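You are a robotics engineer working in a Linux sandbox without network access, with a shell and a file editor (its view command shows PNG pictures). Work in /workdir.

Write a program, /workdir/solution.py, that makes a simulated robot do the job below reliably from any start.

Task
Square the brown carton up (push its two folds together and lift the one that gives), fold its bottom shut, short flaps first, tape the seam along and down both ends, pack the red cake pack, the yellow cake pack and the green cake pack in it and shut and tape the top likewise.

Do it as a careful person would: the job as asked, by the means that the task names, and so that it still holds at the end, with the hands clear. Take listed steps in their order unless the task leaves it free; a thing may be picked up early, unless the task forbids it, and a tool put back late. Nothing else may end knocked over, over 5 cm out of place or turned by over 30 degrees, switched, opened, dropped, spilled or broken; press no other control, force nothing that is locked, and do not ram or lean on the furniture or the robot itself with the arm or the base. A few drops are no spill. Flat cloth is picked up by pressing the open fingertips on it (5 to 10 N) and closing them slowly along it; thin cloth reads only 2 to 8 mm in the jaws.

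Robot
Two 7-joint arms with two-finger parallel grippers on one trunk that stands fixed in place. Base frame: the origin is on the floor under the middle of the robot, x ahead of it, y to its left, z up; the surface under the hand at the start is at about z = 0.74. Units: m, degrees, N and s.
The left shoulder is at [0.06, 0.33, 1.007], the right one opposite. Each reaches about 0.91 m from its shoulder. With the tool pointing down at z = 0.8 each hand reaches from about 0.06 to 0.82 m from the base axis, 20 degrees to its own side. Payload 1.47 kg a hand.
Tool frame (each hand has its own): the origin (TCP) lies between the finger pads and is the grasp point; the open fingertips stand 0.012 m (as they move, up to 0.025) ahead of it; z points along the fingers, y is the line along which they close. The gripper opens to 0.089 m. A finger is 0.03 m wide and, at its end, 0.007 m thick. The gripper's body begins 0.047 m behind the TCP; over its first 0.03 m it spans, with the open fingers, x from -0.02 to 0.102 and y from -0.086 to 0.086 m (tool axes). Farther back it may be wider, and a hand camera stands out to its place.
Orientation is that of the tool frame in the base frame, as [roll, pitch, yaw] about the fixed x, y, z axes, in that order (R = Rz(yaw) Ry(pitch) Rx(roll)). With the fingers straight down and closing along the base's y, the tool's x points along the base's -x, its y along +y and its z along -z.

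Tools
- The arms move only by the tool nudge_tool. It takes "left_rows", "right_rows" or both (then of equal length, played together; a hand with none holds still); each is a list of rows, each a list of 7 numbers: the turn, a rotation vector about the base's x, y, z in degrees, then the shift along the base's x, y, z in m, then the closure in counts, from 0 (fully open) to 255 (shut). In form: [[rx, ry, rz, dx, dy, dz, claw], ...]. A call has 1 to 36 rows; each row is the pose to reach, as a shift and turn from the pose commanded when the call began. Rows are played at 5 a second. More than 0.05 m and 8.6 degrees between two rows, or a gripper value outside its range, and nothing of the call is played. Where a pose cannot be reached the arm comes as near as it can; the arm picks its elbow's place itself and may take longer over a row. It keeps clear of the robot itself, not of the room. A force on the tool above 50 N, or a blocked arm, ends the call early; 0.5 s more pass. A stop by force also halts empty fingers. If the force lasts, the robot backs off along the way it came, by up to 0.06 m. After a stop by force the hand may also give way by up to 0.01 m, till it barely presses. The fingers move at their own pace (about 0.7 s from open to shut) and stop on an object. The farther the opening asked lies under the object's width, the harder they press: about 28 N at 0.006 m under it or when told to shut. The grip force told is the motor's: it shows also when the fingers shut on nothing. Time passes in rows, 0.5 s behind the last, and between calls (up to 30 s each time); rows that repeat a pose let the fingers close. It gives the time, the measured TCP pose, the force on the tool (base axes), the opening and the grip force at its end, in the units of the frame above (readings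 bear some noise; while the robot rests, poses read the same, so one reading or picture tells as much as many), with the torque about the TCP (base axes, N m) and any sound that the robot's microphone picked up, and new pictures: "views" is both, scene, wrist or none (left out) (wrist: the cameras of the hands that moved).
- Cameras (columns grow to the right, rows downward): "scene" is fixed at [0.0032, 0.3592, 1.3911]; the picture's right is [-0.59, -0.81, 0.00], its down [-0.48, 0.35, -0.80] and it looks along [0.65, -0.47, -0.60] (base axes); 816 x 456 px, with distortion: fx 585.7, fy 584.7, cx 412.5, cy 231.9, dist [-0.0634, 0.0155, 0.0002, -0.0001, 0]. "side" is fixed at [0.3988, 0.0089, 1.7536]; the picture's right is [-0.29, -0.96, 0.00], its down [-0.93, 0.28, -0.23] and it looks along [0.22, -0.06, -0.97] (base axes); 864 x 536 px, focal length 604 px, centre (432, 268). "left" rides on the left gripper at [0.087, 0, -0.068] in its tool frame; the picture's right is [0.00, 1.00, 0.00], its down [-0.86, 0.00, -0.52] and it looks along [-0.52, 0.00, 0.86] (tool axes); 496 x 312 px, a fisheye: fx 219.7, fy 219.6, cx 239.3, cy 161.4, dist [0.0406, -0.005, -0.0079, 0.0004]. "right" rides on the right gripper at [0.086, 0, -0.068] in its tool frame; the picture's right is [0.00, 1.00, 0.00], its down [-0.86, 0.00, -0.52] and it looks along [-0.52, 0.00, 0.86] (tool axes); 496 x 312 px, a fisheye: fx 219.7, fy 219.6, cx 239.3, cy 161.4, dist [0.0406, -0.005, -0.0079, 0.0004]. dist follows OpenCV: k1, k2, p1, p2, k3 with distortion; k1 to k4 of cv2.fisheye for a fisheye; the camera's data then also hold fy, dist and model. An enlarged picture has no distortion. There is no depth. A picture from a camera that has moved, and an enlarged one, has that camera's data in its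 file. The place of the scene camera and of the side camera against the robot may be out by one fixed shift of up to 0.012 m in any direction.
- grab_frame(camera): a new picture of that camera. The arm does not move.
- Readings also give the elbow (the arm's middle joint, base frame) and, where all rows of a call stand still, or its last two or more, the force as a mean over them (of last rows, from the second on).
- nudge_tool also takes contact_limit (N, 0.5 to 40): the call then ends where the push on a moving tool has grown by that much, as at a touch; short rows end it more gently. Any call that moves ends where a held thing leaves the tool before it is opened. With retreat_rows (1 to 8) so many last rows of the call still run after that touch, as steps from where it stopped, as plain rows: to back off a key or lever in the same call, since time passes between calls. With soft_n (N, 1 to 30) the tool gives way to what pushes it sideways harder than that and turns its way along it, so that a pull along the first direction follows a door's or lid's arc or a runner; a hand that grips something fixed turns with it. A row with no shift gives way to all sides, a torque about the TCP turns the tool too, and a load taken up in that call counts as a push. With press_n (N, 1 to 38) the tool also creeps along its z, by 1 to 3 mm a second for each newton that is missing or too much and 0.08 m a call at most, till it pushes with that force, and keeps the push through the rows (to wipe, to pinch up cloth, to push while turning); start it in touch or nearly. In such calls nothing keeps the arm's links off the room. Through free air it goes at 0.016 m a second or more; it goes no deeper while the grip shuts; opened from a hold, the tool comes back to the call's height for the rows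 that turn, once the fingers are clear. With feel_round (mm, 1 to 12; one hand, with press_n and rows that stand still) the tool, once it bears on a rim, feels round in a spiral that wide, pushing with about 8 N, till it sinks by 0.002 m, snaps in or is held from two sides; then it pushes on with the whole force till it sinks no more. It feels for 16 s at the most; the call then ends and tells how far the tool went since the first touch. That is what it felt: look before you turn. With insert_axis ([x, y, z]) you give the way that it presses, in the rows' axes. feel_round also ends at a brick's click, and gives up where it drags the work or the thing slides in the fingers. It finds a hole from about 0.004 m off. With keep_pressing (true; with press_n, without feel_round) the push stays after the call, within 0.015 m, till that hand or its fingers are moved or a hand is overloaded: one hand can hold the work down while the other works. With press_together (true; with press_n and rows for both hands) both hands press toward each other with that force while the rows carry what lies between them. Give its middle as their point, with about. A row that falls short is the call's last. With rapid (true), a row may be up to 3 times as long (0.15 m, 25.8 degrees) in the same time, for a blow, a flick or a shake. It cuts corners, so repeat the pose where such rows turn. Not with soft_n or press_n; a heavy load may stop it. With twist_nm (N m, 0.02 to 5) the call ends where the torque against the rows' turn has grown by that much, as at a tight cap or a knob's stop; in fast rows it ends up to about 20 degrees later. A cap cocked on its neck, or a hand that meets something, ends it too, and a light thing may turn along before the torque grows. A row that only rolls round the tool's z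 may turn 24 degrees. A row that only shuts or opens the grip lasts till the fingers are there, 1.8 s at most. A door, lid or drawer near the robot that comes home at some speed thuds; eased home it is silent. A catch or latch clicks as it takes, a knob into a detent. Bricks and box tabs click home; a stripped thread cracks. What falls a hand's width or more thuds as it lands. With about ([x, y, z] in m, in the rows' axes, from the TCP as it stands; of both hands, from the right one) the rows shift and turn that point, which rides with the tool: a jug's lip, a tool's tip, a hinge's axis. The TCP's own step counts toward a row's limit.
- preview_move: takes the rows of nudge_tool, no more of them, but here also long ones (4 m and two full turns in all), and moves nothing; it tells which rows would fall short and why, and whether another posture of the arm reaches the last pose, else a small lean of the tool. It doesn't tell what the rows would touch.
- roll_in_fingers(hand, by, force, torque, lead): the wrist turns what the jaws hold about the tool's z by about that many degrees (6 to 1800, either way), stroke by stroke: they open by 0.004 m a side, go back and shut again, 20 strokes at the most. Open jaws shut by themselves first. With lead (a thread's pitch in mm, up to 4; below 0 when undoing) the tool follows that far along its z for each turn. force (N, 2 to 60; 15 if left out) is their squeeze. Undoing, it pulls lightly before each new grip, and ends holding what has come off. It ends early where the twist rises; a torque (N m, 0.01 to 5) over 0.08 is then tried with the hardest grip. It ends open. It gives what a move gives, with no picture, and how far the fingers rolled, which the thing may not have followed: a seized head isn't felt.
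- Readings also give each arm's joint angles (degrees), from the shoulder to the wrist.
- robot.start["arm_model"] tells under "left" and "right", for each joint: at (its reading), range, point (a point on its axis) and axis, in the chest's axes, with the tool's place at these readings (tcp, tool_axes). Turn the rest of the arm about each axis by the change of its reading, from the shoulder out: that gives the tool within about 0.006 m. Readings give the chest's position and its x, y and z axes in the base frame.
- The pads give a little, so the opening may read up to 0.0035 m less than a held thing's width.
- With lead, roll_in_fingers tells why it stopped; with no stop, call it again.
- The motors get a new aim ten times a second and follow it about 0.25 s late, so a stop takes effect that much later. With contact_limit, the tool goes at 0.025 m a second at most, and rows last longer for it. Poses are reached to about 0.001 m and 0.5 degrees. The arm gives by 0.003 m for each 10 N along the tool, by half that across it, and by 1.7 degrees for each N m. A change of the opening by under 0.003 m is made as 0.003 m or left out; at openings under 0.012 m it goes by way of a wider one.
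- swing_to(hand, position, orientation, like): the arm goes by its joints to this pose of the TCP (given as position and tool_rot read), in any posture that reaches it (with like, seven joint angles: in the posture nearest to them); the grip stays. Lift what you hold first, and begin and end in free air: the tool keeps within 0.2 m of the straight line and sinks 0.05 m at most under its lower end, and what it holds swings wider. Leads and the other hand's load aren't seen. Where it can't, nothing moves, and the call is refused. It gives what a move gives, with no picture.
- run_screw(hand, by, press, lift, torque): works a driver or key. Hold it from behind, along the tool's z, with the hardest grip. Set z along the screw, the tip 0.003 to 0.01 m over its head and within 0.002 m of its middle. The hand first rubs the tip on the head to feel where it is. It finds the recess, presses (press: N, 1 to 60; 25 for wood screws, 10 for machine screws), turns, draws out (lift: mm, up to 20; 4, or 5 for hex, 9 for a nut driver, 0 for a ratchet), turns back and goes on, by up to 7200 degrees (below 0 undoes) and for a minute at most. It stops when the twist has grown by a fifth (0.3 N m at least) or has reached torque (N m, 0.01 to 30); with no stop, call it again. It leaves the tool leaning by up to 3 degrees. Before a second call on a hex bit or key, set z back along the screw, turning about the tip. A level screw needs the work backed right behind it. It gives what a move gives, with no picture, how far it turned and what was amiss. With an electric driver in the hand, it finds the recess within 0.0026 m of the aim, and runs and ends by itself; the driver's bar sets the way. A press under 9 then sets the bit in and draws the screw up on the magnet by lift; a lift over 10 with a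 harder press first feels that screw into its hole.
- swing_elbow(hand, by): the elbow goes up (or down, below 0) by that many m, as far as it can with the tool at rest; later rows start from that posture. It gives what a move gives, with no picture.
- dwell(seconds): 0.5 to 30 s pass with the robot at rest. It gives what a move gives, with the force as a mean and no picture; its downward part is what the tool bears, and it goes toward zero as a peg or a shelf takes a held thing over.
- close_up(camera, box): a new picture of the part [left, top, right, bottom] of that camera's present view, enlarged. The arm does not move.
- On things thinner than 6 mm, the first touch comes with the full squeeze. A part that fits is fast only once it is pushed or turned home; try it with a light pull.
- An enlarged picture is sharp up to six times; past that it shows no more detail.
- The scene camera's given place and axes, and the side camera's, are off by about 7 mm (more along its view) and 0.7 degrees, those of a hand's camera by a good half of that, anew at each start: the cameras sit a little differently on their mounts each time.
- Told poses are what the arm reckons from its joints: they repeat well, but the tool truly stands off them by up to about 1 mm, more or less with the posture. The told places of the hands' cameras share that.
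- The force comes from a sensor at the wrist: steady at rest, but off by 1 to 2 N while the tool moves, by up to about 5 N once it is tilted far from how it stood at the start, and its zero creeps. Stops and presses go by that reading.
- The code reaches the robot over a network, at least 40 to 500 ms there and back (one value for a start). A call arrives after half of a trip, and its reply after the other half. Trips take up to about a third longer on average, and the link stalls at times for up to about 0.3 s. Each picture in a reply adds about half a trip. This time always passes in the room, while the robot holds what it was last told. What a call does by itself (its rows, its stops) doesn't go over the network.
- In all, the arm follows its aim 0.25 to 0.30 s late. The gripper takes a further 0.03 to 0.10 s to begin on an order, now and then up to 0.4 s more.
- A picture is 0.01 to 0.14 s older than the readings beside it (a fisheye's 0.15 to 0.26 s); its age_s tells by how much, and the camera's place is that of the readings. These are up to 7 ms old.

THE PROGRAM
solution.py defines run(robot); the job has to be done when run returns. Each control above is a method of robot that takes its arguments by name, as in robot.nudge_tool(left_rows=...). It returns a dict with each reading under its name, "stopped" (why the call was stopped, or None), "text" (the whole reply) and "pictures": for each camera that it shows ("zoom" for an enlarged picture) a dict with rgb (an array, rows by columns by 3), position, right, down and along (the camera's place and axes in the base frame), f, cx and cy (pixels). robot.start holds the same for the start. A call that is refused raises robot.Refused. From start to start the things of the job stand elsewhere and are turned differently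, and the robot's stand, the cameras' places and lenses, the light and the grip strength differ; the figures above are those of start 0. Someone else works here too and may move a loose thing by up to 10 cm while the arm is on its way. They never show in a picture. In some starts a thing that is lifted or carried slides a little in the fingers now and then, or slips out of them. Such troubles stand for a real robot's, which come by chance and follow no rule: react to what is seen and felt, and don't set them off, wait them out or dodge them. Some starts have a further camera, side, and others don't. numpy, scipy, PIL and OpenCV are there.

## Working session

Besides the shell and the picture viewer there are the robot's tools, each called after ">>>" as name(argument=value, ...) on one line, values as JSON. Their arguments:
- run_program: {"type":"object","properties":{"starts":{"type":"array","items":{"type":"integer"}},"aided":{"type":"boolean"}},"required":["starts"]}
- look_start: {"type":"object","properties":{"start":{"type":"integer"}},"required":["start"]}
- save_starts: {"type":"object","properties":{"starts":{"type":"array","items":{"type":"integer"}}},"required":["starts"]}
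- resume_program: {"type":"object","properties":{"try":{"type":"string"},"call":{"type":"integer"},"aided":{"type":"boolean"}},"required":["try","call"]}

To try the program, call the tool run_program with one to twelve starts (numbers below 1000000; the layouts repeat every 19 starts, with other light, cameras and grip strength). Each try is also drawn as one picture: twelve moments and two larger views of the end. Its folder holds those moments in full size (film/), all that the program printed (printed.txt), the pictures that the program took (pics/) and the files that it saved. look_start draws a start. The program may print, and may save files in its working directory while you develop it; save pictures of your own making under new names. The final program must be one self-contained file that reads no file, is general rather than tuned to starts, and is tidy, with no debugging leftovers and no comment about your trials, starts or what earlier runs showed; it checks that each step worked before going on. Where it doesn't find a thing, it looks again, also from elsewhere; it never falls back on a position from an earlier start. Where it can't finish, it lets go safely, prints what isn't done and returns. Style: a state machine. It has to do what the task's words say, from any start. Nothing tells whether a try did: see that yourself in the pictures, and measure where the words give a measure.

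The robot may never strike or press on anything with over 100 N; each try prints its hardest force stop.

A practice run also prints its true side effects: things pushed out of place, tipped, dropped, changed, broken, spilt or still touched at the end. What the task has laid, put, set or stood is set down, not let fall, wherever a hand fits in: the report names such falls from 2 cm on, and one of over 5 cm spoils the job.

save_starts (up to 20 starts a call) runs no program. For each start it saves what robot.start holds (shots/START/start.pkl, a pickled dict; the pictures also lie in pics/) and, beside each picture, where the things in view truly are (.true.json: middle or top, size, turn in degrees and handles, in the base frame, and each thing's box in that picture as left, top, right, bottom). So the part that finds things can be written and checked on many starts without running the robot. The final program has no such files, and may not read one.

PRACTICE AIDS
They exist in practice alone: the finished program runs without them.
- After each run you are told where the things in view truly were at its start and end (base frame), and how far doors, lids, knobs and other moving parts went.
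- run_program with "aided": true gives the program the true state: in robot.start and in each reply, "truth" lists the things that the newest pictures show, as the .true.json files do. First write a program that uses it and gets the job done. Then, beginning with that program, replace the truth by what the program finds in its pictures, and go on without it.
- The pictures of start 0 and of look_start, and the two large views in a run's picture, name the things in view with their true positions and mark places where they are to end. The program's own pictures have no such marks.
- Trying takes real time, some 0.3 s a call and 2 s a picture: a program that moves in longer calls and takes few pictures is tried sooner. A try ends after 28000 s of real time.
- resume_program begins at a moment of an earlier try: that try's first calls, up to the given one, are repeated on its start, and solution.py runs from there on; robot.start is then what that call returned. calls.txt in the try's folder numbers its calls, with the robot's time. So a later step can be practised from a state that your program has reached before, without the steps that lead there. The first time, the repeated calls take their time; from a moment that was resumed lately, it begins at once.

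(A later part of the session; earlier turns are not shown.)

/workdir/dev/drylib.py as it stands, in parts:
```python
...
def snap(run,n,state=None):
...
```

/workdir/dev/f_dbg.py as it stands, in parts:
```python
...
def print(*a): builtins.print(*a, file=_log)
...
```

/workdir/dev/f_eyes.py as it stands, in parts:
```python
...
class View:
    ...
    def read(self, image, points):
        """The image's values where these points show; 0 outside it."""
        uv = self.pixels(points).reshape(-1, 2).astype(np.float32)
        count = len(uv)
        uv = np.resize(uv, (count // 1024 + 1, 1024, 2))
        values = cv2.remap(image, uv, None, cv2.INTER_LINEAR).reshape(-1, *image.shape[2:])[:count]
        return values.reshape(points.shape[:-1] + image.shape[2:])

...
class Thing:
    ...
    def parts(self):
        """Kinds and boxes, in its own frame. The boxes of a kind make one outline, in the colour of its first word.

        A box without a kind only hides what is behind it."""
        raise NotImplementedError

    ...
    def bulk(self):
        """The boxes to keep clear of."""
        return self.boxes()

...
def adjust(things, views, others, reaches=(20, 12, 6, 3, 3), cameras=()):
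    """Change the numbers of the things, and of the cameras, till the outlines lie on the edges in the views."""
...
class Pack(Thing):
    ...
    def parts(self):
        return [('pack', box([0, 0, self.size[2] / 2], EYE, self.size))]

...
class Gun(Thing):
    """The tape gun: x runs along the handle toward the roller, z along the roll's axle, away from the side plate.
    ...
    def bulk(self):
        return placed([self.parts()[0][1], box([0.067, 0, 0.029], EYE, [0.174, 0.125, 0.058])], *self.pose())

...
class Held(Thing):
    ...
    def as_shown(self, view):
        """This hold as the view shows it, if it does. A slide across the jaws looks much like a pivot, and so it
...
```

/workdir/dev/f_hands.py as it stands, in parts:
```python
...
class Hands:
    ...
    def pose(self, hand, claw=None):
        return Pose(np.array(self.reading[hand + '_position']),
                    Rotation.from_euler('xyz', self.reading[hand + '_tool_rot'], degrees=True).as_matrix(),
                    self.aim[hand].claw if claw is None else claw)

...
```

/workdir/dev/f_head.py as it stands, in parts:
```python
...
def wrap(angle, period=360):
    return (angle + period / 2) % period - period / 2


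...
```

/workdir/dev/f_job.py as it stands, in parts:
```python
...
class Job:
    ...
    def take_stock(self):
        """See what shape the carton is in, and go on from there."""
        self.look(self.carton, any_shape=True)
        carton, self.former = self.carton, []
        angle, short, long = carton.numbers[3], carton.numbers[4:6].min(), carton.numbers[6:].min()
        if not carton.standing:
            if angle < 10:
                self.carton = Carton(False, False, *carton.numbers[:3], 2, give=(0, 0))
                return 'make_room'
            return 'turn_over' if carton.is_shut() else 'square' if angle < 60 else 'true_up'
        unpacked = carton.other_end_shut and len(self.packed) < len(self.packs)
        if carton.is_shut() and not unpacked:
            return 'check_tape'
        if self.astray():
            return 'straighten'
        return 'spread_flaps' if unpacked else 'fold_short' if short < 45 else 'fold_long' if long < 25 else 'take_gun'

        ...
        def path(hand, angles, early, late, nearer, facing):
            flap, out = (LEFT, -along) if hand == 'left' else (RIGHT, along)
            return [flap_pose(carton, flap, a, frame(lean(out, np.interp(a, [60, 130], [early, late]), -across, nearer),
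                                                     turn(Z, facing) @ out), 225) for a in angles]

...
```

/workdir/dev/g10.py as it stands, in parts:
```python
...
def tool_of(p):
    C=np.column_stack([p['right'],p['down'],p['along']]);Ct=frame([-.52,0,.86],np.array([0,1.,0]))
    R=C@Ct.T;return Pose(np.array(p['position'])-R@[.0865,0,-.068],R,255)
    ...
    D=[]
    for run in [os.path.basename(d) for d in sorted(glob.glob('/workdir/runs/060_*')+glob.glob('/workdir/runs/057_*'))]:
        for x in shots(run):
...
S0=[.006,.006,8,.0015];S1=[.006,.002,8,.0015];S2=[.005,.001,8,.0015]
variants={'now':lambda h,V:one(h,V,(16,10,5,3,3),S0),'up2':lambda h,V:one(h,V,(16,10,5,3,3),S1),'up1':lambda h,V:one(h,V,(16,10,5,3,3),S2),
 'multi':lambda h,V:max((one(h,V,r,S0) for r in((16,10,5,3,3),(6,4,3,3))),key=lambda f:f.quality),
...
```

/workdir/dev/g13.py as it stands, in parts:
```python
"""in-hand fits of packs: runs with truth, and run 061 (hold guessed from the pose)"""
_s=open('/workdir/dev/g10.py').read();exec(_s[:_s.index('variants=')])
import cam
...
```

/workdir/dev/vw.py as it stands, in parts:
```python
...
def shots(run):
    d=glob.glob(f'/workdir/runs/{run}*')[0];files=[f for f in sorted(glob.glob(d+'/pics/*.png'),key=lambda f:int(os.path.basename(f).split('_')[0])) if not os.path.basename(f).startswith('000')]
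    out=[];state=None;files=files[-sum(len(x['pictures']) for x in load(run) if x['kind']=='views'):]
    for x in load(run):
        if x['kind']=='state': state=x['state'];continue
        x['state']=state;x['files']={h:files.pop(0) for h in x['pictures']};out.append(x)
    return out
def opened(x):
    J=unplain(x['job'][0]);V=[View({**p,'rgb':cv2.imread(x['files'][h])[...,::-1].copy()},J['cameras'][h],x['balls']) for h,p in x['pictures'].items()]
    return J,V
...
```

```bash
cd /workdir
cat > dev/g15.py <<'EOF'
"""gun handle thickness 28 vs 34: in-hand and lying fits against truth"""
_s=open('/workdir/dev/g10.py').read();exec(_s[:_s.index('variants=')])
T=float(sys.argv[1]);Gun.parts()[0][1][2,4]=T/2
E=[]
for x in D:
    t=[t for n,t in x['truth'].items() if 'gun' in n]
    if not t: continue
    J,V=opened(x);h=J['held'];h.tool=tool_of(V[0].picture);h.numbers=np.zeros(4)
    g=h.as_shown(V[0]);axes,o=g.pose();d=1000*(o+axes@[0,0,.029]-t[0]['centre'])@axes
    E.append([(np.degrees(np.arccos(axes[2,2]))-t[0]['tilt'])*(t[0]['tilt']>60),*d,g.quality])
E=np.array(E);print(T,'held',len(E),'mean',E.mean(0).round(2),'sd',E.std(0).round(2),'max',np.abs(E).max(0).round(1),'qmin %.2f'%E[:,4].min())
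E=[]
for run in [os.path.basename(d) for d in sorted(glob.glob('/workdir/runs/060_*'))]:
    for x in shots(run):
        t=[t for n,t in x['truth'].items() if 'gun' in n]
        if x['state']!='take_gun' or list(x['n'])!=['right'] or not t or x['job'][0]['held']: continue
        J,V=opened(x);g=J['gun'];adjust([g],V,J['carton'].bulk());axes,o=g.pose()
        E.append([*(1000*(o+axes@[0,0,.029]-t[0]['centre'])@axes)[:2],wrap(g.numbers[2]-t[0]['yaw']),g.quality])
E=np.array(E);print(T,'lying',len(E),'mean',E.mean(0).round(2),'sd',E.std(0).round(2),'max',np.abs(E).max(0).round(1),'qmin %.2f'%E[:,3].min())
EOF
export OMP_NUM_THREADS=1; (python3 dev/g15.py 0.028 & python3 dev/g15.py 0.034; wait); sed -n 1,40p dev/f_hands.py; grep -n "0\.028\|0\.014" dev/f_*.py | grep -v f_dbg
```

```text
0.028 held 169 mean [  nan  3.54 -1.48  0.29  0.74] sd [ nan 0.87 0.78 0.84 0.08] max [nan 5.8 3.  4.6 0.9] qmin 0.61
0.028 lying 52 mean [ 3.33 -0.64  0.03  0.75] sd [1.03 0.9  0.31 0.06] max [5.1 2.3 0.7 0.9] qmin 0.63
0.034 held 169 mean [  nan  3.45 -1.52  0.3   0.72] sd [ nan 0.88 0.77 0.85 0.08] max [nan 5.5 3.  4.7 0.9] qmin 0.59
0.034 lying 52 mean [ 3.29 -0.71  0.06  0.72] sd [1.04 0.9  0.36 0.05] max [5.  2.3 0.7 0.8] qmin 0.58


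def shifted(pose, shift):
    return pose._replace(p=pose.p + shift)


def tips_on(point, normal, R, claw):
    """The pose that sets the fingertips, centred over the point, against a plane through it."""
    reach = 0.015 * abs(normal @ R[:, 0]) + (opening(claw) / 2 + 0.007) * abs(normal @ R[:, 1])
    return Pose(point + normal * reach - R[:, 2] * fingertip(claw), R, claw)


def edge_at(point, R, side, claw):
    """The pose that has the fingertips' edge at the point: the edge on the camera's side (1) or on the other (-1)."""
    return Pose(point - R @ [side * 0.015, 0, fingertip(claw)], R, claw)


def clearance(balls, avoid, near, beside):
    """The least gap for each set of an arm's balls. The fingers may come closer to things, and touch the near ones."""
    gap = distance(balls[..., :3], avoid) - balls[..., 3]
    gap[:, :FINGERS] += 0.02
    rest = balls[:, FINGERS:]
    gap[:, FINGERS:] = np.minimum(gap[:, FINGERS:], distance(rest[..., :3], near) - rest[..., 3] + 0.012)
    return np.minimum(gap, ball_gap(balls, beside)).min(1)


def comfort(margin):
    return np.interp(margin, [-0.2, 0, 0.3, 1, 1.5], [-4, -1, 0.3, 1, 1.1])


class Hands:
    """Both arms: what they were last told, what they report, and how they get about."""

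    def __init__(self, robot):
        self.robot, self.reading, self.heard = robot, robot.start, ''
        self.arms = {h: Arm(robot.start, h) for h in HANDS}
        self.aim = {h: self.pose(h, claw_for(self.width(h))) for h in HANDS}
        self.load = {h: () for h in HANDS}
        self.chance, self.effort, self.table = np.random.default_rng(0), 1, None

dev/f_arm.py:21:    wide = np.interp(half, [0, 0.028, 0.044], [0.036, 0.061, 0.07])
dev/f_arm.py:22:    back = np.interp(half, [0, 0.028, 0.044], [0.052, 0.057, 0.068])
dev/f_eyes.py:348:    ROLLER_RADIUS = 0.014
dev/f_eyes.py:364:        return np.array([*((*(self.ROLL + 0.028 * heading(a)), 0.031) for a in range(0, 360, 60)),
dev/f_eyes.py:365:                         (0.14, -0.049, 0.042, 0.016), (0.14, -0.049, 0.016, 0.016), (0.105, -0.03, 0.029, 0.028),
dev/f_eyes.py:371:        return [('blue', box(Gun.HANDLE + 0.0025 * X, EYE, [0.128, 0.022, 0.028])),
dev/f_eyes.py:376:                ('', box([0.085, -0.028, 0.001], turn(Z, -44), [0.1, 0.04, 0.002]))]
dev/f_job.py:945:        seam, wall = top + np.outer(np.linspace(-0.096, 0.096, 12), along), top - np.outer((0.016, 0.028, 0.04), Z)/workdir/dev/g15.py:10: RuntimeWarning: invalid value encountered in arccos
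  E.append([(np.degrees(np.arccos(axes[2,2]))-t[0]['tilt'])*(t[0]['tilt']>60),*d,g.quality])
/workdir/dev/g15.py:10: RuntimeWarning: invalid value encountered in arccos
  E.append([(np.degrees(np.arccos(axes[2,2]))-t[0]['tilt'])*(t[0]['tilt']>60),*d,g.quality])
```

```bash
cd /workdir && md5sum solution.py solution_064.py 2>/dev/null; ls
```

```text
815006b42218e5c267d30080beceddb2  solution.py
815006b42218e5c267d30080beceddb2  solution_064.py
__pycache__
cam.py
dev
dev_bak_050
dev_bak_052
dev_bak_056
dev_bak_059
dev_bak_060
dev_bak_061
dev_bak_064
ed.py
go.py
last.sh
lf.sh
lg.sh
lg2.sh
mk.sh
mont.py
ov.sh
pics
runs
shots
solution.py
solution_061.py
solution_064.py
start0
v
ver.py
wrap.py
```

```bash
cd /workdir && cat ver.py && python3 ver.py 064 88 89 90 91 92 94
```

```text
"""ver.py RUN start... : per start one row: bottom tape (L,R), contents, top tape (L,R)"""
import sys,glob,os,numpy as np,cv2
from cam import *
run=sys.argv[1];rows=[]
def view(f,span=.36,size=(256,256)):
    p=load(f);w,h=size
    # pinhole view about a direction 12 deg below the optical axis
    a=np.radians(-14);z=p['along']*np.cos(a)+p['down']*np.sin(a);y=p['down']*np.cos(a)-p['along']*np.sin(a)
    u,v=np.meshgrid(np.linspace(-span,span,w),np.linspace(-span,span,h)*h/w)
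    q=project(p,p['position']+z+u[...,None]*p['right']+v[...,None]*y).astype(np.float32)
    im=cv2.remap(p['rgb'],q[...,0],q[...,1],cv2.INTER_CUBIC)
    im=(255*(im/255.)**.75).astype(np.uint8)
    cv2.putText(im,f.split('start')[1].replace('/pics/',' ')[:-4],(3,12),0,.4,(255,255,0),1);return im
for s in sys.argv[2:]:
    F=sorted(glob.glob(f'runs/{run}_start{s}/pics/*.png'),key=lambda f:int(os.path.basename(f).split('_')[0]))
    F=[f for f in F if not os.path.basename(f).startswith('000')]
    N=[(int(os.path.basename(f).split('_')[0]),os.path.basename(f).split('_')[1][0]) for f in F]
    pairs=[k for k in range(len(N)-1) if N[k][1]=='l' and N[k+1]==(N[k][0]+1,'r')]
    tapes=[k for k in range(len(N)-2) if N[k][1]=='l' and N[k+1][1]=="r" and N[k+1][0]-N[k][0] in (2,3) and N[k+2][0]>N[k][0]+35]
    checks=[min(p for p in pairs if p>k) for k in tapes]
    takes=[p for p in pairs if p<tapes[-1] and N[p][0]<N[tapes[-1]][0]-20]
    # take_gun look, fold_long confirm+look, fold_short confirm+look
    inside=takes[-5]
    print(s,'strips at',[N[k][0] for k in tapes],'checks',[N[k][0] for k in checks],'pairs after last',sum(p>tapes[-1] for p in pairs))
    rows.append(np.hstack([view(F[k]) for k in (checks[0],checks[0]+1,inside,pairs[-1],pairs[-1]+1)]))
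save(np.vstack(rows),'v/a.png')
88 strips at [251, 684] checks [333, 762] pairs after last 1
89 strips at [327, 773] checks [408, 851] pairs after last 1
90 strips at [265, 775] checks [346, 855] pairs after last 1
91 strips at [308, 803] checks [391, 884] pairs after last 1
92 strips at [281, 702] checks [365, 781] pairs after last 1
94 strips at [311, 758] checks [392, 830] pairs after last 1
```

View /workdir/v/a.png

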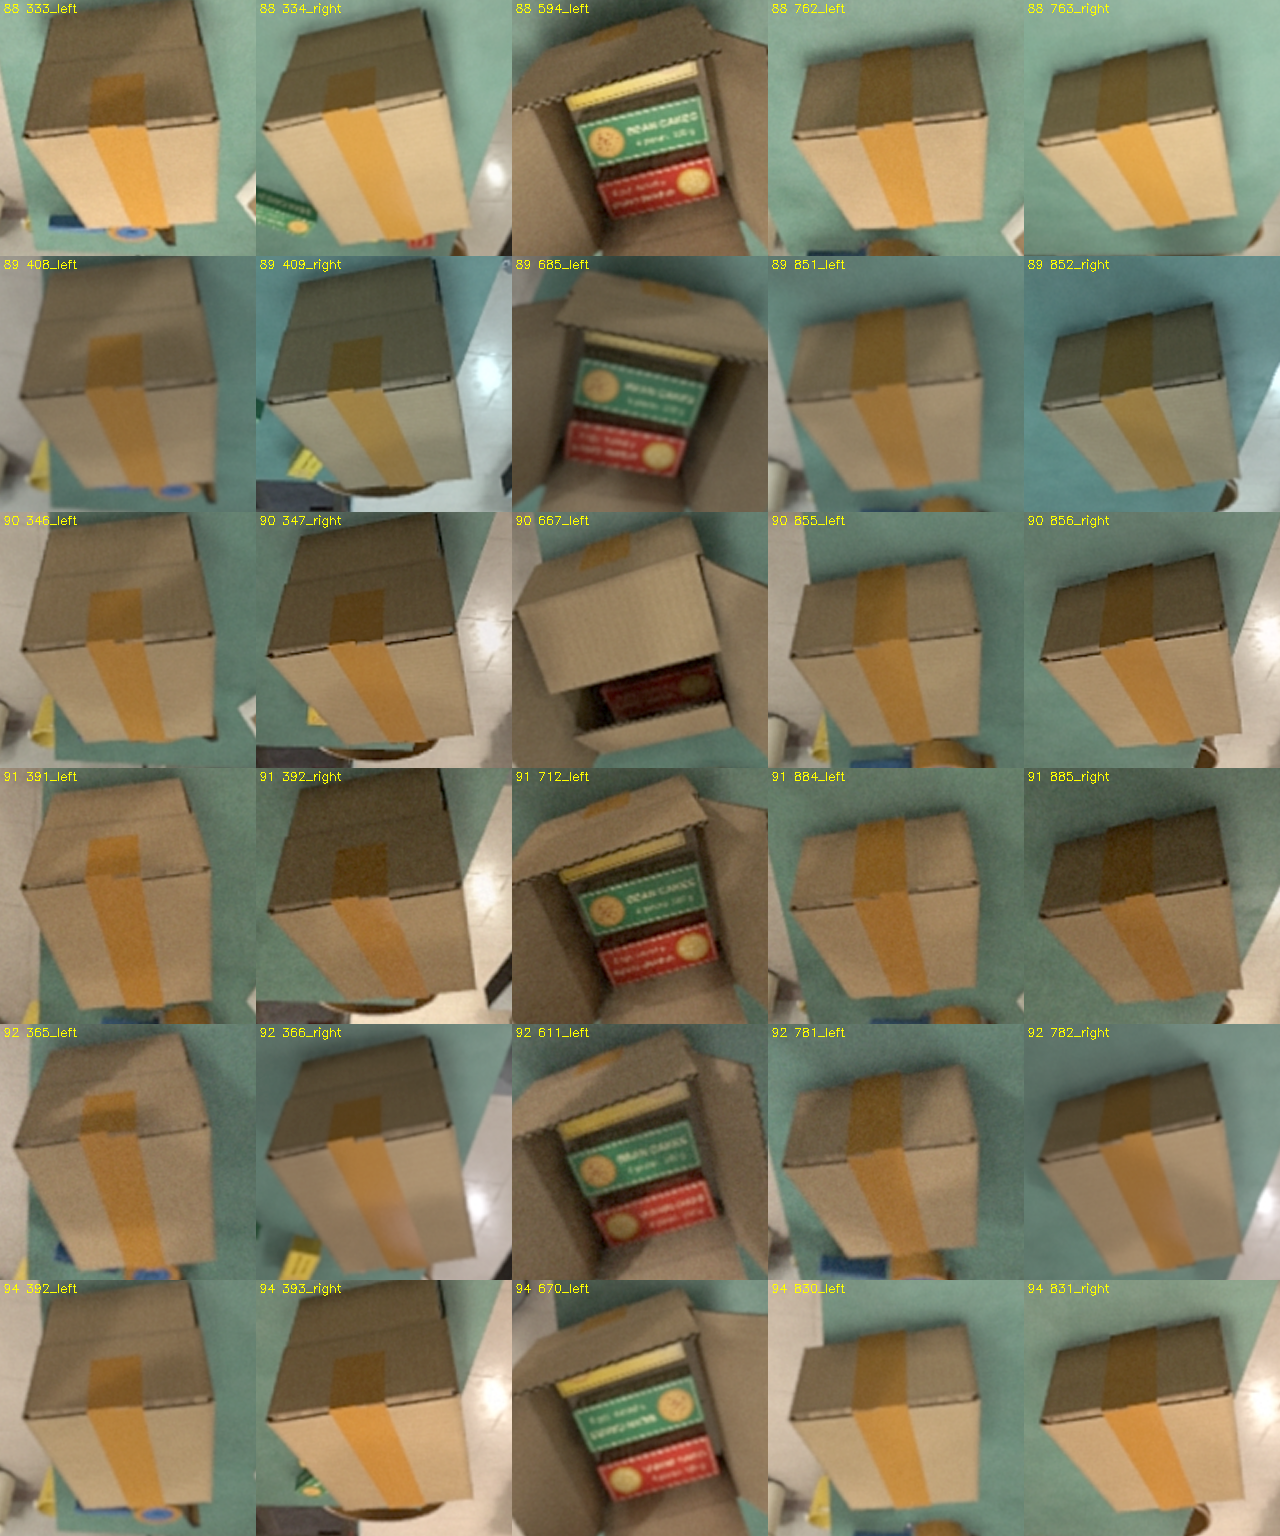

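```bash
cd /workdir && python3 ver.py 064 95 96 97 98 99; ls runs/064_start90/pics | awk -F_ '$1>600 && $1<680' | sort -n | tr '\n' ' '
```

```text
95 strips at [365, 810] checks [443, 887] pairs after last 1
96 strips at [467, 869] checks [542, 940] pairs after last 1
97 strips at [262, 671] checks [345, 751] pairs after last 1
98 strips at [322, 763] checks [403, 842] pairs after last 1
99 strips at [274, 747] checks [356, 827] pairs after last 1
603_left.json 603_left.png 606_left.json 606_left.png 614_left.json 614_left.png 627_left.json 627_left.png 628_right.json 628_right.png 630_left.json 630_left.png 640_left.json 640_left.png 641_right.json 641_right.png 645_left.json 645_left.png 646_right.json 646_right.png 657_left.json 657_left.png 658_right.json 658_right.png 667_left.json 667_left.png 668_right.json 668_right.png 678_left.json 678_left.png 679_right.json 679_right.png 
```

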